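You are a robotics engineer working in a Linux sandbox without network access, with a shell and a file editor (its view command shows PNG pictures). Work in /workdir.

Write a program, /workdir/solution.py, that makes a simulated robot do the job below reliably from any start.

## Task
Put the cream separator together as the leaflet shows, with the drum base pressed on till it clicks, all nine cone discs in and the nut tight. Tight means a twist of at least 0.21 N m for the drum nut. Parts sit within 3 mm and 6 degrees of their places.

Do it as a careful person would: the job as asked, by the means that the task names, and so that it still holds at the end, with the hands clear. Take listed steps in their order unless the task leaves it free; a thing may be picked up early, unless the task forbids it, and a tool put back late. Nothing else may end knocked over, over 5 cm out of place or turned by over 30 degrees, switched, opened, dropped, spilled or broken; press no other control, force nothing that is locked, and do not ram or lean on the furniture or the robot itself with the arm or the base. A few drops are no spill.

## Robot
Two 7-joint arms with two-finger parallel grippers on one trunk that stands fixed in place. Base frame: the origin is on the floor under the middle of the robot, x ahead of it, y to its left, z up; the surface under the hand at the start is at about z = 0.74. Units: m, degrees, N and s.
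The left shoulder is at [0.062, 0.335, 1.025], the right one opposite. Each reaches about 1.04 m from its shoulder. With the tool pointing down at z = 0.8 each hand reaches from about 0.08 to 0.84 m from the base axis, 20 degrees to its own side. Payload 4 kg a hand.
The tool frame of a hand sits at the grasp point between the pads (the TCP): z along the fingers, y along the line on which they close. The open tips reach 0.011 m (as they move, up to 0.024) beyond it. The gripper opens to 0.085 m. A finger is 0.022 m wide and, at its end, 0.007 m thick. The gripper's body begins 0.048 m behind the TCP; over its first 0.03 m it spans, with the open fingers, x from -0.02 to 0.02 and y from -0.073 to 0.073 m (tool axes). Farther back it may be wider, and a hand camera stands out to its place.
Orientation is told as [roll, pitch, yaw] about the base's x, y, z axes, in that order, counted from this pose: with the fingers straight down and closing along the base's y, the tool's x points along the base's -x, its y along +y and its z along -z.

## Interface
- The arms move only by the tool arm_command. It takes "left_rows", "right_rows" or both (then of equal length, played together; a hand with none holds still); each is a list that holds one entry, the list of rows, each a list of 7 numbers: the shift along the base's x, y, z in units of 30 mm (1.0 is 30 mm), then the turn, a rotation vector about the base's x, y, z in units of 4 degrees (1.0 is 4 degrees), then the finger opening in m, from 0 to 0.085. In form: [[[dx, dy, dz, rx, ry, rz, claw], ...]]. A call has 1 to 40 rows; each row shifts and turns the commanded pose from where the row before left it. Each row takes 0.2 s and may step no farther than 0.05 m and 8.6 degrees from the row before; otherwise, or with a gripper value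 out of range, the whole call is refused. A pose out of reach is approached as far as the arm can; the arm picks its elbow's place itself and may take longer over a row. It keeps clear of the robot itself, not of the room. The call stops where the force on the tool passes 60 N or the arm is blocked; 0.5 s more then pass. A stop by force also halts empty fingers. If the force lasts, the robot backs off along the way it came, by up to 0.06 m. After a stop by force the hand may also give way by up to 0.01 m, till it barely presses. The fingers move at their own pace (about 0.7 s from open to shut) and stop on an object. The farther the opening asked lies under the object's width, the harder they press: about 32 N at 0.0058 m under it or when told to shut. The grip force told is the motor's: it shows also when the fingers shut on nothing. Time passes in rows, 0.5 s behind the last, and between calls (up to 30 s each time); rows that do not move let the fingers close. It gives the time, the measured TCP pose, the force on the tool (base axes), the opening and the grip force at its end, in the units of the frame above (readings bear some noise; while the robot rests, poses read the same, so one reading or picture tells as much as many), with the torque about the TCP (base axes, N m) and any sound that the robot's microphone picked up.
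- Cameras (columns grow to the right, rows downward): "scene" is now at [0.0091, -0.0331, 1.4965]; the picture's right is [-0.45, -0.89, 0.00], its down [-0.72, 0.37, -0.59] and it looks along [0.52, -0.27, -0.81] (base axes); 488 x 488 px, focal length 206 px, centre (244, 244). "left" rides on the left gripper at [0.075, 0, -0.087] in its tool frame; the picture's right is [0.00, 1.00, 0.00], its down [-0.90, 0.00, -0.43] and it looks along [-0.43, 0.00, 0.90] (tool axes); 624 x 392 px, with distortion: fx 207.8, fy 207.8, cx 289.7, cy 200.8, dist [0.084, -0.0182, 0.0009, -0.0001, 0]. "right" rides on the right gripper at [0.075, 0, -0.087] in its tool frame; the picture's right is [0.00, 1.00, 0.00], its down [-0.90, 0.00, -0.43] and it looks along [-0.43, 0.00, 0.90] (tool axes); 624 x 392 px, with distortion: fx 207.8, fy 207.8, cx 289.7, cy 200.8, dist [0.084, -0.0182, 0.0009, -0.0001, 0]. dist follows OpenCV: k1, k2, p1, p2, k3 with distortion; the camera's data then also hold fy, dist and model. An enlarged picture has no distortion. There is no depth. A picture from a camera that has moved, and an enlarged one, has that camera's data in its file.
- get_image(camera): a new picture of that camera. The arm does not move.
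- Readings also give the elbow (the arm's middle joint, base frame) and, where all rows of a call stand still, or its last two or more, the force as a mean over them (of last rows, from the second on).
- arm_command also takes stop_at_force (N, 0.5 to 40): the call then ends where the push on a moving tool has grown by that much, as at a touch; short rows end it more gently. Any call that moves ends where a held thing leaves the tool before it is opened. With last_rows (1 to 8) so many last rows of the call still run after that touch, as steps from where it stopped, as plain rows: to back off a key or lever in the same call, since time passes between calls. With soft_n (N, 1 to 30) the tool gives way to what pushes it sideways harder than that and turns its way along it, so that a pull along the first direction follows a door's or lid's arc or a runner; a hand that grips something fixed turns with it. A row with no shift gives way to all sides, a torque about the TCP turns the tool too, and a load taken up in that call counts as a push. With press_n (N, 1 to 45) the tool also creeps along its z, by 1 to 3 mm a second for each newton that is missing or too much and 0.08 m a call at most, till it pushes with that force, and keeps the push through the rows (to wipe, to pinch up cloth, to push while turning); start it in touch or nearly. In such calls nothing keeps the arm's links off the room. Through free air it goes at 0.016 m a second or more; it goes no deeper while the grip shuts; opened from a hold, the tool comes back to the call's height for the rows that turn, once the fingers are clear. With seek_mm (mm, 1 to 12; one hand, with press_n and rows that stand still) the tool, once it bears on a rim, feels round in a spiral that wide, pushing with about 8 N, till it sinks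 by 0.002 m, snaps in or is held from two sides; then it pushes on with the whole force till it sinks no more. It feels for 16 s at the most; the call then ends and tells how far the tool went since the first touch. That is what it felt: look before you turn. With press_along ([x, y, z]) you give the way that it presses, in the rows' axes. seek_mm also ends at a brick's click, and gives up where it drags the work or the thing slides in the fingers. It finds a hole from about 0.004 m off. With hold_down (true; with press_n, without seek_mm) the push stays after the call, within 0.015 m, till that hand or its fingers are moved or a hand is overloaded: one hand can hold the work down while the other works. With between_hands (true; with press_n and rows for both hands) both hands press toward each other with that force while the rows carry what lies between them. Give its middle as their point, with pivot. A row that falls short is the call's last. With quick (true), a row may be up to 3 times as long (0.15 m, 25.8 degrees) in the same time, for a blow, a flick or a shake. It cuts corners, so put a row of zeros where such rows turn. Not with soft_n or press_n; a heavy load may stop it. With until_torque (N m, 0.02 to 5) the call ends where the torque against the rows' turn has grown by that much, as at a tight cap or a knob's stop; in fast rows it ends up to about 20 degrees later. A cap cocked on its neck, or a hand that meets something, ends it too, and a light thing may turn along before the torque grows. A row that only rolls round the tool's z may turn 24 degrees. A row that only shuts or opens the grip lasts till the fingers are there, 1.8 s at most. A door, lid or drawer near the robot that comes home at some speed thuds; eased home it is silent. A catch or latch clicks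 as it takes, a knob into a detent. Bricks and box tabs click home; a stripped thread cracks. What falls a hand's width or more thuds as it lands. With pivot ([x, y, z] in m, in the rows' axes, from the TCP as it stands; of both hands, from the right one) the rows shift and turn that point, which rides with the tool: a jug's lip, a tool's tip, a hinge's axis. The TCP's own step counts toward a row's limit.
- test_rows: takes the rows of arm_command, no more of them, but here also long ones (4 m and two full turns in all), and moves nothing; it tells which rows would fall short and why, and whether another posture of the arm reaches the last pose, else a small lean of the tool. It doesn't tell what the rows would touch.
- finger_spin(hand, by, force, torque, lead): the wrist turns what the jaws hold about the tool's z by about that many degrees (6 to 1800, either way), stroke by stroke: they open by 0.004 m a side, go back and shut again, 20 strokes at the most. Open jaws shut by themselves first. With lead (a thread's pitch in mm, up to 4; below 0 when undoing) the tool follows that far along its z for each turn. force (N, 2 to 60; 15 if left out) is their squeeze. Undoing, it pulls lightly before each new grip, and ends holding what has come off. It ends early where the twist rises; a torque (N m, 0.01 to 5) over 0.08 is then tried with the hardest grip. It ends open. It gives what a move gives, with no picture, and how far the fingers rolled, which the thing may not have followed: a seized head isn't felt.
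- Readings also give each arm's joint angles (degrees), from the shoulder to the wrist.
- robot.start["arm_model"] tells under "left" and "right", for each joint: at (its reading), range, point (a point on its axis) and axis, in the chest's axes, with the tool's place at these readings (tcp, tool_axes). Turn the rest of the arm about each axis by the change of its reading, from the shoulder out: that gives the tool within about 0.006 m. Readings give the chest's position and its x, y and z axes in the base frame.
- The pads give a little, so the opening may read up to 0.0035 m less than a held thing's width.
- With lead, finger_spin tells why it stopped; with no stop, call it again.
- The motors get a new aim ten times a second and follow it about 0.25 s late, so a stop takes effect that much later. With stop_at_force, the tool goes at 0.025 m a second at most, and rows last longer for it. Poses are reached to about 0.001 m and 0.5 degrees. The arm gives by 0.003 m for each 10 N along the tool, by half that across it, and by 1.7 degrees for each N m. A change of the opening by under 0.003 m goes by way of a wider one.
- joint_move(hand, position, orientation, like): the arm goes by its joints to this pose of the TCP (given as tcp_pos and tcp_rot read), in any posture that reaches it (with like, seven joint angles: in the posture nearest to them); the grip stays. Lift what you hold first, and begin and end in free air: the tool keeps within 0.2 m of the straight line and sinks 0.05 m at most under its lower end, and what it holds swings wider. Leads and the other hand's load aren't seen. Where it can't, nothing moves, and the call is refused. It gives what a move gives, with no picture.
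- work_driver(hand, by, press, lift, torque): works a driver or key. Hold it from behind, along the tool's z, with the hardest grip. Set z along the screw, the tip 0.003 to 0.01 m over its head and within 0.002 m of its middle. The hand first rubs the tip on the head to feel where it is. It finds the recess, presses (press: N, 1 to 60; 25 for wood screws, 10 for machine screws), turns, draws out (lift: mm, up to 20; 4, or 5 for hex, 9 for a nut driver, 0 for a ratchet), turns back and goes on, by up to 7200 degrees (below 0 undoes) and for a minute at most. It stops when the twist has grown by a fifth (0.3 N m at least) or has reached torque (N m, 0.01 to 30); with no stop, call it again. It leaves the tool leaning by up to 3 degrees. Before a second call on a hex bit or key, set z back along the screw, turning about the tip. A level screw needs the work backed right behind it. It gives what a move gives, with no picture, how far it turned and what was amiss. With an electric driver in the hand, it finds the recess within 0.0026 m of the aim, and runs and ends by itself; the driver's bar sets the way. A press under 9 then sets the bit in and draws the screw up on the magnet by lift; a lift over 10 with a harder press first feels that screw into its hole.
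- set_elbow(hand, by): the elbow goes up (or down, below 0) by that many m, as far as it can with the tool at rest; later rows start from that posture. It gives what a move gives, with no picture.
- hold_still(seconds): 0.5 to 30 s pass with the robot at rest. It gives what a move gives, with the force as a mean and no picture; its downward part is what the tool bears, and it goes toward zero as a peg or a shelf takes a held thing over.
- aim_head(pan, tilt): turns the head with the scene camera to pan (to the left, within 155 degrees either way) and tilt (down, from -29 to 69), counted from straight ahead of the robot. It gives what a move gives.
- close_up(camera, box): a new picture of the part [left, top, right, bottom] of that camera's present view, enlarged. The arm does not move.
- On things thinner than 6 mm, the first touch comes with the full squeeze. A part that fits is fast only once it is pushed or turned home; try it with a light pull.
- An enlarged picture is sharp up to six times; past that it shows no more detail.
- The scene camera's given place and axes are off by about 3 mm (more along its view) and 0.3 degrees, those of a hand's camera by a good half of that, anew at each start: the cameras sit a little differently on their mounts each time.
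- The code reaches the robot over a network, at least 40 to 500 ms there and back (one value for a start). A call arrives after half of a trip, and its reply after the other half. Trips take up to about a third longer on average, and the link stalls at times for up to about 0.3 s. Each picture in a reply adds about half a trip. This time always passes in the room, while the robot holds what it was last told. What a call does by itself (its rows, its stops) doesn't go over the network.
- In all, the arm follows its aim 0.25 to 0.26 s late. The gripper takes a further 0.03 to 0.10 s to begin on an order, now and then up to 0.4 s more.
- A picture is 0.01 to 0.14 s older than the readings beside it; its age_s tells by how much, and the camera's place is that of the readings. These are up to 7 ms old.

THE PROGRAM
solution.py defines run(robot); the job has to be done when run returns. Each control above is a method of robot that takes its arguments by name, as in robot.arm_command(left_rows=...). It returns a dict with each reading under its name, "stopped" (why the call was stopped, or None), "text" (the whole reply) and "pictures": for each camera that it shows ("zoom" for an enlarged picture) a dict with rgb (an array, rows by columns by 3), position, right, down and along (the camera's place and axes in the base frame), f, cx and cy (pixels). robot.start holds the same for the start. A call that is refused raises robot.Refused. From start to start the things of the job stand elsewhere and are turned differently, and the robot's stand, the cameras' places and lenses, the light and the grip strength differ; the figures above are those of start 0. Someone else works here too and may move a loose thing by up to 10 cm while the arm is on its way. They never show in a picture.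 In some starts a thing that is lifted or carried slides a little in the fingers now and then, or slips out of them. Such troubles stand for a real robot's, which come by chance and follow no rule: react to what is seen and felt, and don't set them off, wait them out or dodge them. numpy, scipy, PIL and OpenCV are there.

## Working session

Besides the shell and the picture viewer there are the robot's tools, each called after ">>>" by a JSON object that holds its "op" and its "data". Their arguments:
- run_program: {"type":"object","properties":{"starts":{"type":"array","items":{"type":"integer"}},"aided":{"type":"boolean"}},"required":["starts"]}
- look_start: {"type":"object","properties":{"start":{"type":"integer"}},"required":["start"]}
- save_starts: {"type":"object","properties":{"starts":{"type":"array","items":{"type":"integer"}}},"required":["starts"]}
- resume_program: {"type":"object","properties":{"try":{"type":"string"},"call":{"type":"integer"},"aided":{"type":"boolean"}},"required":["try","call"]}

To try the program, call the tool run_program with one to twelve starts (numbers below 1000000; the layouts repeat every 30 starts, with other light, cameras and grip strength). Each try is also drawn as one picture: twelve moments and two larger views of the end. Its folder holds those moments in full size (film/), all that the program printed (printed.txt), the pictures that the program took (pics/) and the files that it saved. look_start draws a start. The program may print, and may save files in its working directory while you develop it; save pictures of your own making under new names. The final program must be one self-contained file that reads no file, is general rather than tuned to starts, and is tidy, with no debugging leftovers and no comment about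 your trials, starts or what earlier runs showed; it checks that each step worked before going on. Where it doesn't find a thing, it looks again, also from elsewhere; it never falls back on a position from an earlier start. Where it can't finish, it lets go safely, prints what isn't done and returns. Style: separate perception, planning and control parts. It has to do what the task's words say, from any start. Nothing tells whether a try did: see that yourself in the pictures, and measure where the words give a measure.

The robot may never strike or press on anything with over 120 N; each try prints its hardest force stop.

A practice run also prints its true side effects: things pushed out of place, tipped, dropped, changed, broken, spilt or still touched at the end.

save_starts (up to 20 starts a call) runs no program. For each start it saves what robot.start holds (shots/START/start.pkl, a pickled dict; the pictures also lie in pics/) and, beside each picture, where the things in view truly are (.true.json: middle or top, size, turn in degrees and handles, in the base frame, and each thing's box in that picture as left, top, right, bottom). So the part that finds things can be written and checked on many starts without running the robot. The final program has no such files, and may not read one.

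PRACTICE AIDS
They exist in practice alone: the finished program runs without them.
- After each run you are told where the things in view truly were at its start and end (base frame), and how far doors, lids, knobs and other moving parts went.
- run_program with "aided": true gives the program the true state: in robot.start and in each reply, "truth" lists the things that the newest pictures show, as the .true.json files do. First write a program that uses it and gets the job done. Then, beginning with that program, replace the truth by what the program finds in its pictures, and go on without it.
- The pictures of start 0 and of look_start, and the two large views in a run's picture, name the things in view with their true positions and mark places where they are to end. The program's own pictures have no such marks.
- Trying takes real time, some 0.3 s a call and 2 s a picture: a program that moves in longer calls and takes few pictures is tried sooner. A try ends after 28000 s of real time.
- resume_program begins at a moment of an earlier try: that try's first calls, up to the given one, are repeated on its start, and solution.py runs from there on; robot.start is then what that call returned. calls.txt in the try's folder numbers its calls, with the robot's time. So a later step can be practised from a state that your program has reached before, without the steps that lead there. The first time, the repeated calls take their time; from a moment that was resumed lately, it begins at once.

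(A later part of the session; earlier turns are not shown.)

>>> {"op": "run_program", "data": {"starts": [30,33,42,18,61,62,64,65,66,67,73,79]}}

```text
start 30: the program ran to its end; ended at 1066 s after 397 calls; force stops 0; side effects: none; picture: runs/025_start30/film.png
truly, at the start (base frame, m): separator base middle [0.488, -0.28, 0.794], turned -85.0 degrees; sealing ring middle [0.364, 0.125, 0.759], turned -90.0 degrees; cone disc middle [0.449, 0.125, 0.771], turned -90.0 degrees; cone disc middle [0.449, 0.037, 0.771], turned -90.0 degrees; cone disc middle [0.449, -0.051, 0.771], turned -90.0 degrees; cone disc middle [0.535, 0.125, 0.771], turned -90.0 degrees; cone disc middle [0.535, 0.037, 0.771], turned -90.0 degrees; cone disc middle [0.535, -0.051, 0.771], turned -90.0 degrees; cone disc middle [0.62, 0.125, 0.771], turned -90.0 degrees; cone disc middle [0.62, 0.037, 0.771], turned -90.0 degrees; cone disc middle [0.62, -0.051, 0.771], turned -90.0 degrees; top disc middle [0.62, -0.139, 0.779], turned -90.0 degrees; drum hood middle [0.332, -0.049, 0.785], turned 63.0 degrees; milk spout middle [0.398, -0.47, 0.764], turned -5.0 degrees; cream spout middle [0.382, -0.66, 0.764], turned -5.0 degrees; float chamber middle [0.668, -0.692, 0.765], turned 74.0 degrees
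truly, at the end (base frame, m): separator base middle [0.488, -0.28, 0.794], turned -85.0 degrees; sealing ring middle [0.489, -0.28, 0.808], turned -85.0 degrees; cone disc middle [0.488, -0.28, 0.844], turned -87.0 degrees; cone disc middle [0.489, -0.28, 0.832], turned -87.0 degrees; cone disc middle [0.489, -0.279, 0.82], turned -85.0 degrees; cone disc middle [0.489, -0.279, 0.848], turned -87.0 degrees; cone disc middle [0.489, -0.28, 0.836], turned -86.0 degrees; cone disc middle [0.489, -0.28, 0.824], turned -85.0 degrees; cone disc middle [0.489, -0.28, 0.852], turned -87.0 degrees; cone disc middle [0.489, -0.279, 0.84], turned -87.0 degrees; cone disc middle [0.489, -0.279, 0.828], turned -85.0 degrees; top disc middle [0.489, -0.28, 0.864], turned -79.0 degrees; drum hood middle [0.488, -0.279, 0.846], turned 67.0 degrees; milk spout middle [0.472, -0.263, 0.859], turned -135.0 degrees; cream spout middle [0.476, -0.3, 0.885], turned -34.0 degrees; float chamber middle [0.49, -0.279, 0.913], turned 79.0 degrees

start 33: the program ran to its end; ended at 1103 s after 420 calls; force stops 0; side effects: none; picture: runs/025_start33/film.png
truly, at the start (base frame, m): separator base middle [0.608, -0.281, 0.794], turned -90.0 degrees; sealing ring middle [0.462, 0.133, 0.759], turned -89.0 degrees; cone disc middle [0.548, 0.134, 0.771], turned -89.0 degrees; cone disc middle [0.549, 0.046, 0.771], turned -89.0 degrees; cone disc middle [0.55, -0.042, 0.771], turned -89.0 degrees; cone disc middle [0.633, 0.135, 0.771], turned -89.0 degrees; cone disc middle [0.634, 0.047, 0.771], turned -89.0 degrees; cone disc middle [0.635, -0.041, 0.771], turned -89.0 degrees; cone disc middle [0.718, 0.136, 0.771], turned -89.0 degrees; cone disc middle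 [0.719, 0.048, 0.771], turned -89.0 degrees; cone disc middle [0.72, -0.04, 0.771], turned -89.0 degrees; top disc middle [0.722, -0.128, 0.779], turned -89.0 degrees; drum hood middle [0.456, -0.077, 0.785], turned -69.0 degrees; milk spout middle [0.491, -0.474, 0.764], turned -10.0 degrees; cream spout middle [0.538, -0.803, 0.76], turned 84.0 degrees; float chamber middle [0.729, -0.689, 0.766], turned -40.0 degrees
truly, at the end (base frame, m): separator base middle [0.608, -0.281, 0.794], turned -90.0 degrees; sealing ring middle [0.609, -0.281, 0.808], turned -90.0 degrees; cone disc middle [0.609, -0.281, 0.848], turned -89.0 degrees; cone disc middle [0.609, -0.281, 0.836], turned -90.0 degrees; cone disc middle [0.609, -0.282, 0.824], turned -89.0 degrees; cone disc middle [0.609, -0.281, 0.844], turned -91.0 degrees; cone disc middle [0.608, -0.281, 0.832], turned -89.0 degrees; cone disc middle [0.609, -0.281, 0.82], turned -89.0 degrees; cone disc middle [0.609, -0.281, 0.852], turned -89.0 degrees; cone disc middle [0.609, -0.281, 0.84], turned -75.0 degrees; cone disc middle [0.609, -0.281, 0.828], turned -90.0 degrees; drum hood middle [0.608, -0.281, 0.846], turned -70.0 degrees; milk spout middle [0.593, -0.263, 0.859], turned -140.0 degrees; cream spout middle [0.593, -0.299, 0.885], turned -41.0 degrees; float chamber middle [0.61, -0.281, 0.913], turned -40.0 degrees; milk float middle [0.61, -0.281, 0.917], turned -112.0 degrees

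start 42: the program ran to its end; ended at 995 s after 376 calls; force stops 0; side effects: none; picture: runs/025_start42/film.png
truly, at the start (base frame, m): separator base middle [0.414, -0.177, 0.794], turned 6.0 degrees; sealing ring middle [0.364, 0.225, 0.759], turned -90.0 degrees; cone disc middle [0.449, 0.225, 0.771], turned -90.0 degrees; cone disc middle [0.449, 0.137, 0.771], turned -90.0 degrees; cone disc middle [0.449, 0.049, 0.771], turned -90.0 degrees; cone disc middle [0.535, 0.225, 0.771], turned -90.0 degrees; cone disc middle [0.535, 0.137, 0.771], turned -90.0 degrees; cone disc middle [0.535, 0.049, 0.771], turned -90.0 degrees; cone disc middle [0.62, 0.225, 0.771], turned -90.0 degrees; cone disc middle [0.62, 0.137, 0.771], turned -90.0 degrees; cone disc middle [0.62, 0.049, 0.771], turned -90.0 degrees; top disc middle [0.62, -0.039, 0.779], turned -90.0 degrees; drum hood middle [0.344, 0.076, 0.785], turned 140.0 degrees; milk spout middle [0.381, -0.39, 0.764], turned -3.0 degrees; cream spout middle [0.351, -0.597, 0.764], turned 72.0 degrees; float chamber middle [0.655, -0.631, 0.765], turned -122.0 degrees
truly, at the end (base frame, m): separator base middle [0.414, -0.177, 0.794], turned 6.0 degrees; sealing ring middle [0.414, -0.176, 0.808], turned -84.0 degrees; cone disc middle [0.415, -0.176, 0.844], turned -81.0 degrees; cone disc middle [0.414, -0.176, 0.832], turned -83.0 degrees; cone disc middle [0.414, -0.177, 0.82], turned -84.0 degrees; cone disc middle [0.415, -0.176, 0.848], turned -82.0 degrees; cone disc middle [0.414, -0.176, 0.836], turned -82.0 degrees; cone disc middle [0.414, -0.177, 0.824], turned -85.0 degrees; cone disc middle [0.415, -0.176, 0.852], turned -83.0 degrees; cone disc middle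 [0.414, -0.177, 0.84], turned -83.0 degrees; cone disc middle [0.415, -0.176, 0.828], turned -84.0 degrees; top disc middle [0.414, -0.176, 0.864], turned -82.0 degrees; drum hood middle [0.413, -0.177, 0.846], turned 145.0 degrees; milk spout middle [0.398, -0.194, 0.859], turned -45.0 degrees; cream spout middle [0.434, -0.191, 0.885], turned 56.0 degrees; float chamber middle [0.414, -0.178, 0.913], turned -116.0 degrees

start 18: the program ran to its end; ended at 1489 s after 528 calls; force stops 0; side effects: none; picture: runs/025_start18/film.png
truly, at the start (base frame, m): separator base middle [0.497, -0.275, 0.794], turned -87.0 degrees; sealing ring middle [0.292, 0.146, 0.759], turned -89.0 degrees; cone disc middle [0.377, 0.147, 0.771], turned -89.0 degrees; cone disc middle [0.378, 0.059, 0.771], turned -89.0 degrees; cone disc middle [0.379, -0.029, 0.771], turned -89.0 degrees; cone disc middle [0.462, 0.149, 0.771], turned -89.0 degrees; cone disc middle [0.463, 0.061, 0.771], turned -89.0 degrees; cone disc middle [0.465, -0.027, 0.771], turned -89.0 degrees; cone disc middle [0.547, 0.15, 0.771], turned -89.0 degrees; cone disc middle [0.549, 0.062, 0.771], turned -89.0 degrees; cone disc middle [0.55, -0.026, 0.771], turned -89.0 degrees; top disc middle [0.551, -0.114, 0.779], turned -89.0 degrees; drum hood middle [0.294, -0.03, 0.785], turned -89.0 degrees; milk spout middle [0.332, -0.48, 0.764], turned 0.0 degrees; cream spout middle [0.323, -0.708, 0.764], turned -44.0 degrees; float chamber middle [0.647, -0.636, 0.763], turned 135.0 degrees
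truly, at the end (base frame, m): separator base middle [0.497, -0.275, 0.794], turned -87.0 degrees; cone disc middle [0.498, -0.275, 0.852], turned -86.0 degrees; cone disc middle [0.498, -0.275, 0.84], turned -86.0 degrees; cone disc middle [0.498, -0.275, 0.828], turned -87.0 degrees; cone disc middle [0.499, -0.275, 0.844], turned -86.0 degrees; cone disc middle [0.499, -0.275, 0.832], turned -87.0 degrees; cone disc middle [0.498, -0.275, 0.82], turned -86.0 degrees; cone disc middle [0.499, -0.275, 0.848], turned -86.0 degrees; cone disc middle [0.498, -0.275, 0.836], turned -85.0 degrees; cone disc middle [0.498, -0.275, 0.824], turned -86.0 degrees; top disc middle [0.499, -0.275, 0.864], turned -86.0 degrees; milk spout middle [0.483, -0.258, 0.859], turned -137.0 degrees; cream spout middle [0.486, -0.295, 0.885], turned -36.0 degrees; float chamber middle [0.499, -0.276, 0.913], turned 138.0 degrees; milk float middle [0.499, -0.276, 0.917], turned 178.0 degrees; milk tank middle [0.499, -0.276, 0.957], turned -175.0 degrees
Setback: the left arm did not get there: out of reach.
Setback: the left arm did not get there: out of reach.
Setback: the left arm did not get there: out of reach.
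Setback: the left arm did not get there: out of reach.
Setback: the plug does not sit right.
Setback: the plug is out of reach.
Setback: the plug is out of reach.
GAVE UP plug Setback('the plug is out of reach')

start 61: the program ran to its end; ended at 1838 s after 603 calls; force stops 0; side effects: none; picture: runs/025_start61/film.png
truly, at the start (base frame, m): separator base middle [0.513, -0.141, 0.794], turned -92.0 degrees; sealing ring middle [0.372, 0.298, 0.759], turned -88.0 degrees; cone disc middle [0.457, 0.301, 0.771], turned -88.0 degrees; cone disc middle [0.46, 0.213, 0.771], turned -88.0 degrees; cone disc middle [0.463, 0.125, 0.771], turned -88.0 degrees; cone disc middle [0.542, 0.304, 0.771], turned -88.0 degrees; cone disc middle [0.545, 0.216, 0.771], turned -88.0 degrees; cone disc middle [0.548, 0.128, 0.771], turned -88.0 degrees; cone disc middle [0.627, 0.307, 0.771], turned -88.0 degrees; cone disc middle [0.63, 0.219, 0.771], turned -88.0 degrees; cone disc middle [0.634, 0.131, 0.771], turned -88.0 degrees; top disc middle [0.637, 0.043, 0.779], turned -88.0 degrees; drum hood middle [0.356, 0.031, 0.785], turned 146.0 degrees; milk spout middle [0.378, -0.322, 0.764], turned 68.0 degrees; cream spout middle [0.349, -0.557, 0.765], turned -143.0 degrees; float chamber middle [0.619, -0.593, 0.764], turned 36.0 degrees
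truly, at the end (base frame, m): separator base middle [0.513, -0.141, 0.794], turned -92.0 degrees; sealing ring middle [0.514, -0.141, 0.808], turned -92.0 degrees; cone disc middle [0.514, -0.141, 0.84], turned -94.0 degrees; cone disc middle [0.515, -0.141, 0.828], turned -94.0 degrees; cone disc middle [0.514, -0.141, 0.82], turned -90.0 degrees; cone disc middle [0.515, -0.141, 0.844], turned -89.0 degrees; cone disc middle [0.514, -0.141, 0.832], turned -98.0 degrees; cone disc middle [0.544, 0.035, 0.755], turned -89.0 degrees; cone disc middle [0.514, -0.141, 0.848], turned -93.0 degrees; cone disc middle [0.515, -0.141, 0.836], turned -92.0 degrees; cone disc middle [0.514, -0.141, 0.824], turned -96.0 degrees; top disc middle [0.515, -0.141, 0.859], turned -89.0 degrees; drum hood middle [0.514, -0.141, 0.846], turned 144.0 degrees; milk spout middle [0.501, -0.122, 0.859], turned -142.0 degrees; cream spout middle [0.5, -0.158, 0.885], turned -43.0 degrees; float chamber middle [0.516, -0.14, 0.913], turned 33.0 degrees
Setback: the cone disc left the fingers.
Setback: the cone disc left the fingers.
Setback: the cone disc left the fingers.
Setback: the cone disc left the fingers.
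Setback: the fingers missed the cone disc.
Setback: the cone disc left the fingers.
Setback: the fingers missed the cone disc.
Setback: the fingers missed the cone disc.
Setback: the cone disc left the fingers.
Setback: the cone disc left the fingers.
Setback: the cone disc left the fingers.
Setback: the cone disc left the fingers.
Setback: the cone disc left the fingers.
GAVE UP cone disc Setback('the cone disc left the fingers')
Setback: the cream spout left the fingers.
Setback: the float chamber left the fingers.
Setback: the bowl left the fingers.

start 62: the program ran to its end; ended at 858 s after 186 calls; force stops 0; side effects: none; picture: runs/025_start62/film.png
truly, at the start (base frame, m): separator base middle [0.405, -0.282, 0.794], turned -88.0 degrees; sealing ring middle [0.274, 0.162, 0.759], turned -93.0 degrees; cone disc middle [0.359, 0.158, 0.771], turned -93.0 degrees; cone disc middle [0.354, 0.07, 0.771], turned -93.0 degrees; cone disc middle [0.35, -0.018, 0.771], turned -93.0 degrees; cone disc middle [0.444, 0.153, 0.771], turned -93.0 degrees; cone disc middle [0.44, 0.065, 0.771], turned -93.0 degrees; cone disc middle [0.435, -0.022, 0.771], turned -93.0 degrees; cone disc middle [0.53, 0.149, 0.771], turned -93.0 degrees; cone disc middle [0.525, 0.061, 0.771], turned -93.0 degrees; cone disc middle [0.52, -0.027, 0.771], turned -93.0 degrees; top disc middle [0.515, -0.115, 0.779], turned -93.0 degrees; drum hood middle [0.253, 0.067, 0.785], turned 38.0 degrees; milk spout middle [0.274, -0.501, 0.764], turned 3.0 degrees; cream spout middle [0.286, -0.714, 0.764], turned -57.0 degrees; float chamber middle [0.566, -0.646, 0.766], turned 8.0 degrees
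truly, at the end (base frame, m): separator base middle [0.405, -0.282, 0.794], turned -88.0 degrees; sealing ring middle [0.274, 0.162, 0.759], turned -93.0 degrees; cone disc middle [0.359, 0.158, 0.771], turned -93.0 degrees; cone disc middle [0.354, 0.07, 0.771], turned -93.0 degrees; cone disc middle [0.35, -0.018, 0.771], turned -93.0 degrees; cone disc middle [0.444, 0.153, 0.771], turned -93.0 degrees; cone disc middle [0.44, 0.065, 0.771], turned -93.0 degrees; cone disc middle [0.435, -0.022, 0.771], turned -93.0 degrees; cone disc middle [0.53, 0.149, 0.771], turned -93.0 degrees; cone disc middle [0.525, 0.061, 0.771], turned -93.0 degrees; cone disc middle [0.52, -0.027, 0.771], turned -93.0 degrees; top disc middle [0.515, -0.115, 0.779], turned -93.0 degrees; drum hood middle [0.253, 0.067, 0.785], turned 38.0 degrees; milk spout middle [0.274, -0.501, 0.764], turned 3.0 degrees; cream spout middle [0.286, -0.714, 0.764], turned -57.0 degrees; float chamber middle [0.566, -0.646, 0.766], turned 8.0 degrees
Setback: the fingers missed the drum base.
Setback: the drum base is not where it was.
Setback: the drum base left the fingers.
Setback: the drum base is not to be seen.
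Setback: the drum base is not to be seen.
Setback: the right arm did not get there: out of reach.
Setback: the right arm did not get there: out of reach.
GAVE UP drum base Setback('the right arm did not get there: out of reach')
FAILED Setback('the right arm did not get there: out of reach')

start 64: the program ran to its end; ended at 1993 s after 662 calls; force stops 0; side effects: none; picture: runs/025_start64/film.png
truly, at the start (base frame, m): separator base middle [0.552, -0.232, 0.794], turned -90.0 degrees; sealing ring middle [0.414, 0.175, 0.759], turned -90.0 degrees; cone disc middle [0.499, 0.175, 0.771], turned -90.0 degrees; cone disc middle [0.499, 0.087, 0.771], turned -90.0 degrees; cone disc middle [0.499, -0.001, 0.771], turned -90.0 degrees; cone disc middle [0.585, 0.175, 0.771], turned -90.0 degrees; cone disc middle [0.585, 0.087, 0.771], turned -90.0 degrees; cone disc middle [0.585, -0.001, 0.771], turned -90.0 degrees; cone disc middle [0.67, 0.175, 0.771], turned -90.0 degrees; cone disc middle [0.67, 0.087, 0.771], turned -90.0 degrees; cone disc middle [0.67, -0.001, 0.771], turned -90.0 degrees; top disc middle [0.67, -0.089, 0.779], turned -90.0 degrees; drum hood middle [0.539, 0.296, 0.777], turned -31.0 degrees; milk spout middle [0.453, -0.425, 0.764], turned 179.0 degrees; cream spout middle [0.498, -0.597, 0.764], turned -93.0 degrees; float chamber middle [0.7, -0.619, 0.766], turned -37.0 degrees
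truly, at the end (base frame, m): separator base middle [0.552, -0.232, 0.794], turned -90.0 degrees; sealing ring middle [0.553, -0.232, 0.808], turned -91.0 degrees; cone disc middle [0.553, -0.232, 0.844], turned -90.0 degrees; cone disc middle [0.554, -0.232, 0.836], turned -90.0 degrees; cone disc middle [0.553, -0.232, 0.824], turned -90.0 degrees; cone disc middle [0.553, -0.232, 0.848], turned -90.0 degrees; cone disc middle [0.553, -0.231, 0.832], turned -90.0 degrees; cone disc middle [0.553, -0.232, 0.82], turned -90.0 degrees; cone disc middle [0.554, -0.232, 0.852], turned -90.0 degrees; cone disc middle [0.554, -0.232, 0.84], turned -88.0 degrees; cone disc middle [0.553, -0.232, 0.828], turned -46.0 degrees; top disc middle [0.554, -0.232, 0.864], turned -90.0 degrees; drum hood middle [0.554, -0.232, 0.846], turned -11.0 degrees; milk spout middle [0.538, -0.213, 0.859], turned -141.0 degrees; cream spout middle [0.538, -0.25, 0.885], turned -41.0 degrees; float chamber middle [0.553, -0.231, 0.913], turned -37.0 degrees
Setback: the drum base left the fingers.
Setback: the cone disc left the fingers.
Setback: the cone disc left the fingers.
Setback: the cone disc left the fingers.
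Setback: the drum nut left the fingers.
Setback: the drum nut is not where it was.
Setback: the milk spout left the fingers.
Setback: the bowl left the fingers.
Setback: the plug left the fingers.
Setback: the plug is not to be seen.
Setback: the plug is not to be seen.
Setback: the right arm did not get there: out of reach.
Setback: the right arm did not get there: out of reach.
Setback: the plug is not to be seen.
Setback: the plug is not to be seen.
GAVE UP plug Setback('the plug is not to be seen')

start 65: the program ran to its end; ended at 2106 s after 714 calls; force stops 0; side effects: none; picture: runs/025_start65/film.png
truly, at the start (base frame, m): separator base middle [0.52, -0.232, 0.794], turned -91.0 degrees; sealing ring middle [0.388, 0.199, 0.759], turned -90.0 degrees; cone disc middle [0.474, 0.199, 0.771], turned -90.0 degrees; cone disc middle [0.474, 0.111, 0.771], turned -90.0 degrees; cone disc middle [0.474, 0.023, 0.771], turned -90.0 degrees; cone disc middle [0.559, 0.2, 0.771], turned -90.0 degrees; cone disc middle [0.559, 0.112, 0.771], turned -90.0 degrees; cone disc middle [0.56, 0.024, 0.771], turned -90.0 degrees; cone disc middle [0.644, 0.2, 0.771], turned -90.0 degrees; cone disc middle [0.645, 0.112, 0.771], turned -90.0 degrees; cone disc middle [0.645, 0.024, 0.771], turned -90.0 degrees; top disc middle [0.645, -0.064, 0.779], turned -90.0 degrees; drum hood middle [0.352, 0.046, 0.785], turned -157.0 degrees; milk spout middle [0.396, -0.433, 0.764], turned -162.0 degrees; cream spout middle [0.491, -0.757, 0.756], turned -93.0 degrees; float chamber middle [0.434, -0.605, 0.766], turned -14.0 degrees
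truly, at the end (base frame, m): separator base middle [0.52, -0.231, 0.794], turned -91.0 degrees; sealing ring middle [0.521, -0.232, 0.808], turned -93.0 degrees; cone disc middle [0.521, -0.231, 0.844], turned -76.0 degrees; cone disc middle [0.521, -0.231, 0.836], turned -92.0 degrees; cone disc middle [0.521, -0.231, 0.82], turned -92.0 degrees; cone disc middle [0.522, -0.231, 0.848], turned -60.0 degrees; cone disc middle [0.521, -0.232, 0.832], turned -55.0 degrees; cone disc middle [0.522, -0.231, 0.824], turned -92.0 degrees; cone disc middle [0.521, -0.231, 0.852], turned -90.0 degrees; cone disc middle [0.522, -0.232, 0.84], turned -86.0 degrees; cone disc middle [0.522, -0.231, 0.828], turned -91.0 degrees; top disc middle [0.521, -0.231, 0.864], turned -54.0 degrees; drum hood middle [0.521, -0.232, 0.846], turned 162.0 degrees; milk spout middle [0.507, -0.212, 0.859], turned -142.0 degrees; cream spout middle [0.506, -0.248, 0.885], turned -42.0 degrees; float chamber middle [0.522, -0.23, 0.913], turned -4.0 degrees
Setback: the drum base left the fingers.
Setback: the sealing ring left the fingers.
Setback: the cone disc left the fingers.
Setback: the cone disc left the fingers.
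Setback: the cone disc left the fingers.
Setback: the cone disc left the fingers.
Setback: the cone disc left the fingers.
Setback: the cone disc left the fingers.
Setback: the top disc left the fingers.
Setback: the top disc does not go in.
Setback: the top disc does not sit in the fingers as it should.
Setback: the drum hood left the fingers.
Setback: the drum nut left the fingers.
Setback: the milk spout left the fingers.
Setback: the float chamber is not where it was.
Setback: the float left the fingers.

start 66: the program ran to its end; ended at 1643 s after 592 calls; force stops 0; side effects: none; picture: runs/025_start66/film.png
truly, at the start (base frame, m): separator base middle [0.598, -0.127, 0.794], turned -88.0 degrees; sealing ring middle [0.474, 0.287, 0.759], turned -89.0 degrees; cone disc middle [0.56, 0.289, 0.771], turned -89.0 degrees; cone disc middle [0.562, 0.201, 0.771], turned -89.0 degrees; cone disc middle [0.564, 0.113, 0.771], turned -89.0 degrees; cone disc middle [0.645, 0.291, 0.771], turned -89.0 degrees; cone disc middle [0.647, 0.203, 0.771], turned -89.0 degrees; cone disc middle [0.649, 0.116, 0.771], turned -89.0 degrees; cone disc middle [0.73, 0.294, 0.771], turned -89.0 degrees; cone disc middle [0.732, 0.206, 0.771], turned -89.0 degrees; cone disc middle [0.734, 0.118, 0.771], turned -89.0 degrees; top disc middle [0.737, 0.03, 0.779], turned -89.0 degrees; drum hood middle [0.456, -0.094, 0.777], turned -160.0 degrees; milk spout middle [0.495, -0.327, 0.764], turned -7.0 degrees; cream spout middle [0.418, -0.563, 0.763], turned -169.0 degrees; float chamber middle [0.65, -0.5, 0.766], turned -14.0 degrees
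truly, at the end (base frame, m): separator base middle [0.598, -0.127, 0.794], turned -88.0 degrees; sealing ring middle [0.599, -0.126, 0.808], turned -118.0 degrees; cone disc middle [0.599, -0.127, 0.84], turned -43.0 degrees; cone disc middle [0.599, -0.127, 0.832], turned -91.0 degrees; cone disc middle [0.599, -0.127, 0.82], turned -79.0 degrees; cone disc middle [0.599, -0.126, 0.844], turned -90.0 degrees; cone disc middle [0.626, 0.022, 0.755], turned -96.0 degrees; cone disc middle [0.599, -0.127, 0.824], turned -88.0 degrees; cone disc middle [0.599, -0.127, 0.848], turned -89.0 degrees; cone disc middle [0.6, -0.127, 0.836], turned -90.0 degrees; cone disc middle [0.599, -0.127, 0.828], turned -91.0 degrees; drum hood middle [0.599, -0.127, 0.846], turned -161.0 degrees; milk spout middle [0.584, -0.11, 0.859], turned -138.0 degrees; cream spout middle [0.585, -0.146, 0.885], turned -37.0 degrees; float chamber middle [0.6, -0.127, 0.913], turned -12.0 degrees; milk float middle [0.6, -0.127, 0.917], turned -114.0 degrees
Setback: the sealing ring left the fingers.
Setback: the sealing ring does not sit right.
Setback: the cone disc left the fingers.
Setback: the cone disc left the fingers.
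Setback: the fingers missed the cone disc.
Setback: the cone disc left the fingers.
Setback: the cone disc left the fingers.
Setback: the fingers missed the cone disc.
Setback: the fingers missed the cone disc.
Setback: the cone disc left the fingers.
Setback: the cone disc left the fingers.
Setback: the fingers missed the cone disc.
Setback: the fingers missed the cone disc.
Setback: the cone disc left the fingers.
GAVE UP cone disc Setback('the cone disc left the fingers')
Setback: the top disc left the fingers.
Setback: the drum hood left the fingers.
Setback: the plug does not go in.

start 67: the program ran to its end; ended at 4220 s after 1113 calls; force stops 0; side effects: none; picture: runs/025_start67/film.png
truly, at the start (base frame, m): separator base middle [0.502, -0.224, 0.794], turned -90.0 degrees; sealing ring middle [0.364, 0.175, 0.759], turned -90.0 degrees; cone disc middle [0.449, 0.175, 0.771], turned -90.0 degrees; cone disc middle [0.449, 0.087, 0.771], turned -90.0 degrees; cone disc middle [0.449, -0.001, 0.771], turned -90.0 degrees; cone disc middle [0.535, 0.175, 0.771], turned -90.0 degrees; cone disc middle [0.535, 0.087, 0.771], turned -90.0 degrees; cone disc middle [0.535, -0.001, 0.771], turned -90.0 degrees; cone disc middle [0.62, 0.175, 0.771], turned -90.0 degrees; cone disc middle [0.62, 0.087, 0.771], turned -90.0 degrees; cone disc middle [0.62, -0.001, 0.771], turned -90.0 degrees; top disc middle [0.62, -0.089, 0.779], turned -90.0 degrees; drum hood middle [0.346, 0.033, 0.785], turned -166.0 degrees; milk spout middle [0.384, -0.423, 0.764], turned 3.0 degrees; cream spout middle [0.399, -0.682, 0.764], turned -68.0 degrees; float chamber middle [0.704, -0.573, 0.763], turned 125.0 degrees
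truly, at the end (base frame, m): separator base middle [0.502, -0.224, 0.794], turned -90.0 degrees; sealing ring middle [0.493, -0.16, 0.774], turned -125.0 degrees; cone disc middle [0.503, -0.224, 0.848], turned -88.0 degrees; cone disc middle [0.503, -0.224, 0.836], turned -86.0 degrees; cone disc middle [0.503, -0.224, 0.824], turned -91.0 degrees; cone disc middle [0.504, -0.224, 0.844], turned -89.0 degrees; cone disc middle [0.503, -0.223, 0.832], turned -86.0 degrees; cone disc middle [0.504, -0.224, 0.82], turned -91.0 degrees; cone disc middle [0.503, -0.224, 0.852], turned -90.0 degrees; cone disc middle [0.503, -0.224, 0.84], turned -46.0 degrees; cone disc middle [0.503, -0.223, 0.828], turned -92.0 degrees; top disc middle [0.504, -0.224, 0.863], turned -83.0 degrees; drum hood middle [0.504, -0.223, 0.844], turned -169.0 degrees; milk spout middle [0.488, -0.205, 0.859], turned -141.0 degrees; cream spout middle [0.488, -0.242, 0.885], turned -40.0 degrees; float chamber middle [0.503, -0.223, 0.913], turned 76.0 degrees
Setback: the sealing ring left the fingers.
Setback: the sealing ring is not to be seen.
Setback: the sealing ring is not to be seen.
Setback: the right arm did not get there: out of reach.
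Setback: the right arm did not get there: out of reach.
Setback: the sealing ring is not to be seen.
Setback: the sealing ring is not to be seen.
GAVE UP sealing ring Setback('the sealing ring is not to be seen')
Setback: the cone disc left the fingers.
Setback: the drum hood does not sit right.
Setback: the drum hood does not sit right.
Setback: the drum hood does not sit right.
Setback: the drum hood does not sit right.
Setback: the drum hood does not sit right.
Setback: the drum hood does not sit right.
Setback: the drum hood does not sit right.
GAVE UP drum hood Setback('the drum hood does not sit right')
Setback: no grip would take the drum nut.
Setback: no grip would take the drum nut.
Setback: no grip would take the drum nut.
Setback: no grip would take the drum nut.
Setback: no grip would take the drum nut.
Setback: no grip would take the drum nut.
Setback: no grip would take the drum nut.
GAVE UP drum nut Setback('no grip would take the drum nut')
Setback: the milk spout left the fingers.
Setback: the float chamber left the fingers.
Setback: the float chamber is not to be seen.
Setback: the right arm did not get there: out of reach.
Setback: the right arm did not get there: out of reach.
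Setback: the right arm did not get there: out of reach.
Setback: the float chamber is not to be seen.
Setback: the float left the fingers.
Setback: the bowl left the fingers.

start 73: the program ran to its end; ended at 2842 s after 754 calls; force stops 0; side effects: none; picture: runs/025_start73/film.png
truly, at the start (base frame, m): separator base middle [0.489, -0.082, 0.794], turned -98.0 degrees; sealing ring middle [0.364, 0.325, 0.759], turned -90.0 degrees; cone disc middle [0.449, 0.325, 0.771], turned -90.0 degrees; cone disc middle [0.449, 0.237, 0.771], turned -90.0 degrees; cone disc middle [0.449, 0.149, 0.771], turned -90.0 degrees; cone disc middle [0.534, 0.325, 0.771], turned -90.0 degrees; cone disc middle [0.535, 0.237, 0.771], turned -90.0 degrees; cone disc middle [0.535, 0.149, 0.771], turned -90.0 degrees; cone disc middle [0.62, 0.325, 0.771], turned -90.0 degrees; cone disc middle [0.62, 0.237, 0.771], turned -90.0 degrees; cone disc middle [0.62, 0.149, 0.771], turned -90.0 degrees; top disc middle [0.62, 0.061, 0.779], turned -90.0 degrees; drum hood middle [0.364, 0.149, 0.785], turned -90.0 degrees; milk spout middle [0.401, -0.264, 0.764], turned 113.0 degrees; cream spout middle [0.423, -0.531, 0.764], turned -64.0 degrees; float chamber middle [0.621, -0.442, 0.766], turned -126.0 degrees
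truly, at the end (base frame, m): separator base middle [0.489, -0.082, 0.794], turned -99.0 degrees; sealing ring middle [0.489, -0.082, 0.808], turned -80.0 degrees; cone disc middle [0.495, -0.047, 0.825], turned -104.0 degrees; cone disc middle [0.489, -0.082, 0.832], turned -78.0 degrees; cone disc middle [0.49, -0.082, 0.82], turned -82.0 degrees; cone disc middle [0.49, -0.082, 0.844], turned -126.0 degrees; cone disc middle [0.49, -0.082, 0.836], turned -84.0 degrees; cone disc middle [0.49, -0.082, 0.824], turned -82.0 degrees; cone disc middle [0.49, -0.081, 0.848], turned -99.0 degrees; cone disc middle [0.489, -0.082, 0.84], turned -75.0 degrees; cone disc middle [0.489, -0.082, 0.828], turned -84.0 degrees; top disc middle [0.489, -0.082, 0.86], turned -77.0 degrees; drum hood middle [0.364, 0.148, 0.785], turned -75.0 degrees; milk spout middle [0.478, -0.061, 0.859], turned -148.0 degrees; cream spout middle [0.421, -0.534, 0.764], turned -61.0 degrees; float chamber middle [0.586, -0.468, 0.766], turned -126.0 degrees
Setback: the sealing ring left the fingers.
Setback: the cone disc left the fingers.
Setback: the cone disc left the fingers.
Setback: the cone disc left the fingers.
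Setback: the cone disc left the fingers.
Setback: the cone disc left the fingers.
Setback: the cone disc left the fingers.
Setback: the cone disc left the fingers.
Setback: the cone disc is not to be seen.
Setback: the cone disc is not to be seen.
Setback: the right arm did not get there: out of reach.
Setback: the right arm did not get there: out of reach.
Setback: the cone disc is not to be seen.
Setback: the cone disc is not to be seen.
Setback: the cone disc is not to be seen.
GAVE UP cone disc Setback('the cone disc is not to be seen')
Setback: the top disc left the fingers.
Setback: the drum hood does not go in.
Setback: the drum hood does not go in.
Setback: the cream spout left the fingers.
Setback: list.remove(x): x not in list.
EXCEPTION
Setback: list.remove(x): x not in list.
EXCEPTION
Setback: the right arm did not get there: out of reach.
Setback: the right arm did not get there: out of reach.
Setback: list.remove(x): x not in list.
EXCEPTION
Setback: list.remove(x): x not in list.
EXCEPTION
GAVE UP cream spout ValueError('list.remove(x): x not in list')
FAILED ValueError('list.remove(x): x not in list')

start 79: the program ran to its end; ended at 2025 s after 667 calls; force stops 0; side effects: none; picture: runs/025_start79/film.png
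truly, at the start (base frame, m): separator base middle [0.502, -0.132, 0.794], turned -90.0 degrees; sealing ring middle [0.352, 0.324, 0.759], turned -90.0 degrees; cone disc middle [0.437, 0.324, 0.771], turned -90.0 degrees; cone disc middle [0.437, 0.236, 0.771], turned -90.0 degrees; cone disc middle [0.436, 0.148, 0.771], turned -90.0 degrees; cone disc middle [0.522, 0.324, 0.771], turned -90.0 degrees; cone disc middle [0.522, 0.236, 0.771], turned -90.0 degrees; cone disc middle [0.522, 0.148, 0.771], turned -90.0 degrees; cone disc middle [0.608, 0.323, 0.771], turned -90.0 degrees; cone disc middle [0.607, 0.235, 0.771], turned -90.0 degrees; cone disc middle [0.607, 0.147, 0.771], turned -90.0 degrees; top disc middle [0.607, 0.059, 0.779], turned -90.0 degrees; drum hood middle [0.339, 0.207, 0.785], turned 129.0 degrees; milk spout middle [0.365, -0.323, 0.764], turned -115.0 degrees; cream spout middle [0.451, -0.522, 0.764], turned -45.0 degrees; float chamber middle [0.645, -0.524, 0.766], turned -153.0 degrees
truly, at the end (base frame, m): separator base middle [0.502, -0.132, 0.794], turned -90.0 degrees; sealing ring middle [0.503, -0.131, 0.808], turned -91.0 degrees; cone disc middle [0.504, -0.132, 0.844], turned -74.0 degrees; cone disc middle [0.503, -0.132, 0.832], turned 119.0 degrees; cone disc middle [0.503, -0.132, 0.82], turned -87.0 degrees; cone disc middle [0.503, -0.132, 0.84], turned -91.0 degrees; cone disc middle [0.503, -0.132, 0.828], turned -89.0 degrees; cone disc middle [0.503, -0.132, 0.852], turned -91.0 degrees; cone disc middle [0.503, -0.132, 0.848], turned -91.0 degrees; cone disc middle [0.503, -0.131, 0.836], turned -114.0 degrees; cone disc middle [0.503, -0.132, 0.824], turned -88.0 degrees; top disc middle [0.504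, -0.132, 0.864], turned -90.0 degrees; drum hood middle [0.502, -0.132, 0.846], turned 127.0 degrees; milk spout middle [0.488, -0.113, 0.859], turned -140.0 degrees; cream spout middle [0.488, -0.148, 0.885], turned -41.0 degrees; float chamber middle [0.503, -0.13, 0.913], turned -143.0 degrees
Setback: the cone disc left the fingers.
Setback: the fingers missed the cone disc.
Setback: the cone disc left the fingers.
Setback: the cone disc left the fingers.
Setback: the cone disc is not where it was.
Setback: the fingers missed the cone disc.
Setback: the cone disc left the fingers.
Setback: the cone disc left the fingers.
Setback: the fingers missed the cone disc.
Setback: the fingers missed the milk spout.
Setback: the milk spout is not where it was.
Setback: the milk spout does not sit right.
Setback: the float chamber left the fingers.
Setback: the float left the fingers.
Setback: the bowl left the fingers.
Setback: the plug left the fingers.
```

```bash
cd /workdir/runs; grep -c joint_move 025*/log.txt; grep -h -B1 -A1 joint_move 025*/log.txt | cut -c1-330 | head -24;  grep -h 'out of reach' 025*/log.txt | grep -v '^!!' | cut -c1-290
```

```text
025_start18/log.txt:1
025_start30/log.txt:1
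025_start33/log.txt:0
025_start42/log.txt:0
025_start61/log.txt:0
025_start62/log.txt:0
025_start64/log.txt:0
025_start65/log.txt:0
025_start66/log.txt:0
025_start67/log.txt:0
025_start73/log.txt:0
025_start79/log.txt:0
429 1177s avel>unwind>go_round>command  l [ 228.7  720.5 1153.8] [   0    0 -114] F [ 0.2 -0.3  0.1] w85.0 q [116  70  21  99 -16]  
430 1184s ne_up>use>park>travel>unwind joint_move l [ 228.3  720.3 1155.1] [   0    0 -113] F [-0.1  0.3 -0.3] w85.0 q [ 4 68 -1 96  1] {'position': [0.2283243561412738, 0.7204531138904544, 1.1548], 'orientation': [0.0, 0.0, -113.51247636942101], 'like': [-66.48752363057902, 15, 0, 69, 0, 96, 0]} 
431 1190s park>travel>go_round>command  l [ 370.   659.6 1150.3] [  0   0 130] F [ 0.2 -0.8 -0.2] w85.0 q [-21  63   7  97  91]  
--
2 10s avel>unwind>go_round>command  r [ 458.3 -473.1 1155. ] [  0   0 160] F [-0.8 -0.5 -0.6] w85.2 q [137  70  12  97  -9]  
3 17s urvey>use>park>travel>unwind joint_move r [ 458.7 -474.  1154.3] [  0   0 160] F [ 0.6  0.4 -0.3] w85.2 q [ 2 69  0 96  0] {'position': [0.45852415131035773, -0.47341145309374044, 1.1548], 'orientation': [0.0, 0.0, 159.65281965631755], 'like': [-20.347180343682453, 15, 0, 69, 0, 96, 0]} 
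4 21s park>travel>go_round>command  r [ 370.  -659.9 1150.9] [   0    0 -130] F [-0.3  0.6  0.5] w85.2 q [-1 63  0 97 97]  
398 1072s avel>travel>go_round>command  l [ 451.5 -511.1 1046.6] [  3  48 122] F [0.1 0.3 0. ] w33.9 q [-7  2 11 59 -8]  left hand out of reach, approached as far as the arm can: row 20 (row 20: joint 4 at its end (1 is at the shoulder); short by 0.008 m and 0.0 degrees)
399 1074s avel>travel>go_round>command  l [ 450.6 -509.6 1056.7] [  3  48 122] F [-0.6  0.2  0.3] w33.9 q [-7  1 11 60 -8]  left hand out of reach, approached as far as the arm can: row 2 (row 2: joint 4 at its end (1 is at the shoulder); short by 0.01 m and 0.0 degrees)
459 1266s avel>travel>go_round>command  l [ 356.1 -253.   833. ] [   0   46 -150] F [0.4 0.  0.7] w34.5 q [   1   34   41   92 -117]  left hand out of reach, approached as far as the arm can: row 23 (row 23: the arm would meet the other arm; short by 0.002 m and 6.0 degrees)
461 1274s avel>travel>go_round>command  l [ 355.4 -253.4  842.2] [  -1   46 -151] F [-0.3  0.8  0. ] w34.5 q [   0   33   42   93 -116]  left hand out of reach, approached as far as the arm can: row 18 (row 18: the arm would meet the other arm; short by 0.002 m and 6.0 degrees)
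176 824s avel>travel>go_round>command  r [ 563.2  -34.6 1158.9] [   0    1 -140] F [ 0.   0.  -0.2] w85.3 q [  6  15  -6 118  11]  right hand out of reach, approached as far as the arm can: row 25 (row 25: joint 6 at its end (1 is at the shoulder); short by 0.017 m and 1.0 degrees)
185 853s avel>travel>go_round>command  r [ 534.9 -656.  1159.8] [  0   0 -67] F [ 0.3  0.1 -0.2] w85.3 q [  0  17   0 118 148]  right hand out of reach, approached as far as the arm can: row 18 (row 18: joint 6 at its end (1 is at the shoulder); short by 0.027 m and 0.0 degrees)
<run_path>.Setback: the right arm did not get there: out of reach
592 1734s avel>travel>go_round>command  r [ 564.9  -36.8 1160.3] [   0    1 -139] F [0.5 0.4 0.5] w85.0 q [  8  16  -7 118  12]  right hand out of reach, approached as far as the arm can: row 25 (row 25: joint 6 at its end (1 is at the shoulder); short by 0.016 m and 1.0 degrees)
601 1762s avel>travel>go_round>command  r [ 541.9 -645.9 1160.1] [  0   0 -67] F [0.  0.4 0. ] w85.0 q [  4  16  -3 118 147]  right hand out of reach, approached as far as the arm can: row 14 (row 14: joint 6 at its end (1 is at the shoulder); short by 0.026 m and 0.0 degrees)
208 919s avel>travel>go_round>command  r [ 562.3  -42.3 1158.1] [   0    0 -139] F [-0.2 -0.8 -0.4] w85.3 q [  3  18  -2 117  12]  right hand out of reach, approached as far as the arm can: row 24 (row 24: joint 6 at its end (1 is at the shoulder); short by 0.011 m and 0.0 degrees)
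217 949s avel>travel>go_round>command  r [ 535.3 -658.6 1159.4] [  0   0 -67] F [0.3 0.5 0.3] w85.3 q [ -2  17   2 118 147]  right hand out of reach, approached as far as the arm can: row 18 (row 18: joint 6 at its end (1 is at the shoulder); short by 0.024 m and 0.0 degrees)
904 3423s avel>travel>go_round>command  r [ 540.2 -646.7 1159.6] [  0   0 -40] F [ 0.2 -0.8 -0.5] w85.1 q [ -2  17   1 118 173]  right hand out of reach, approached as far as the arm can: row 11 (row 11: joint 6, 7 at its end (1 is at the shoulder); short by 0.009 m and 0.0 degrees)
910 3446s avel>travel>go_round>command  r [ 571.2  -43.7 1160.2] [  1   0 -77] F [ 0.  -0.1  0.5] w85.1 q [  9  14  -7 118  76]  right hand out of reach, approached as far as the arm can: row 24 (row 24: joint 6 at its end (1 is at the shoulder); short by 0.01 m and 2.0 degrees)
919 3476s avel>travel>go_round>command  r [ 540.4 -649.5 1158.8] [   0    0 -126] F [ 0.  -0.1  0.2] w85.1 q [  0  17   0 118  87]  right hand out of reach, approached as far as the arm can: row 19 (row 19: joint 6 at its end (1 is at the shoulder); short by 0.008 m and 0.0 degrees)
929 3511s avel>travel>go_round>command  r [ 546.7 -638.9 1159.8] [   0    0 -109] F [-0.3 -0.4 -0.6] w85.1 q [ -1  17   1 118 104]  right hand out of reach, approached as far as the arm can: row 15 (row 15: joint 6 at its end (1 is at the shoulder); short by 0.009 m and 0.0 degrees)
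427 1425s avel>travel>go_round>command  r [ 560.1  -42.3 1158.6] [   0    0 -139] F [ 1.4 -0.5 -1. ] w85.1 q [  0  17   0 118  11]  right hand out of reach, approached as far as the arm can: row 24 (row 24: joint 6 at its end (1 is at the shoulder); short by 0.009 m and 0.0 degrees)
436 1456s avel>travel>go_round>command  r [ 542.4 -646.9 1159.3] [  0   0 -67] F [-0.2 -0.4  0.1] w85.1 q [  1  17  -1 118 147]  right hand out of reach, approached as far as the arm can: row 14 (row 14: joint 6 at its end (1 is at the shoulder); short by 0.026 m and 0.0 degrees)
703 2615s avel>travel>go_round>command  r [ 539.5 -653.6 1159.1] [  0   0 -40] F [ 1.3  0.1 -0.9] w85.1 q [ -3  15   2 119 173]  right hand out of reach, approached as far as the arm can: row 14 (row 14: joint 6, 7 at its end (1 is at the shoulder); short by 0.008 m and 0.0 degrees)
713 2671s avel>travel>go_round>command  r [ 564.1  -50.4 1157.3] [  0   0 -77] F [ 0.  -0.3  0.3] w85.1 q [ -3  18   2 117  73]  right hand out of reach, approached as far as the arm can: row 24 (row 24: joint 6 at its end (1 is at the shoulder); short by 0.016 m and 1.0 degrees)
727 2728s avel>travel>go_round>command  r [ 541.4 -648.8 1159.8] [   0    0 -126] F [ 0.9 -0.3 -0.1] w85.1 q [  0  17  -1 118  87]  right hand out of reach, approached as far as the arm can: row 16 (row 16: joint 6 at its end (1 is at the shoulder); short by 0.005 m and 0.0 degrees)
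740 2780s avel>travel>go_round>command  r [ 547.8 -641.1 1157.8] [   0    0 -109] F [0.1 0.5 0.6] w85.1 q [ -1  16   1 119 103]  right hand out of reach, approached as far as the arm can: row 15 (row 15: joint 6 at its end (1 is at the shoulder); short by 0.007 m and 0.0 degrees)
```

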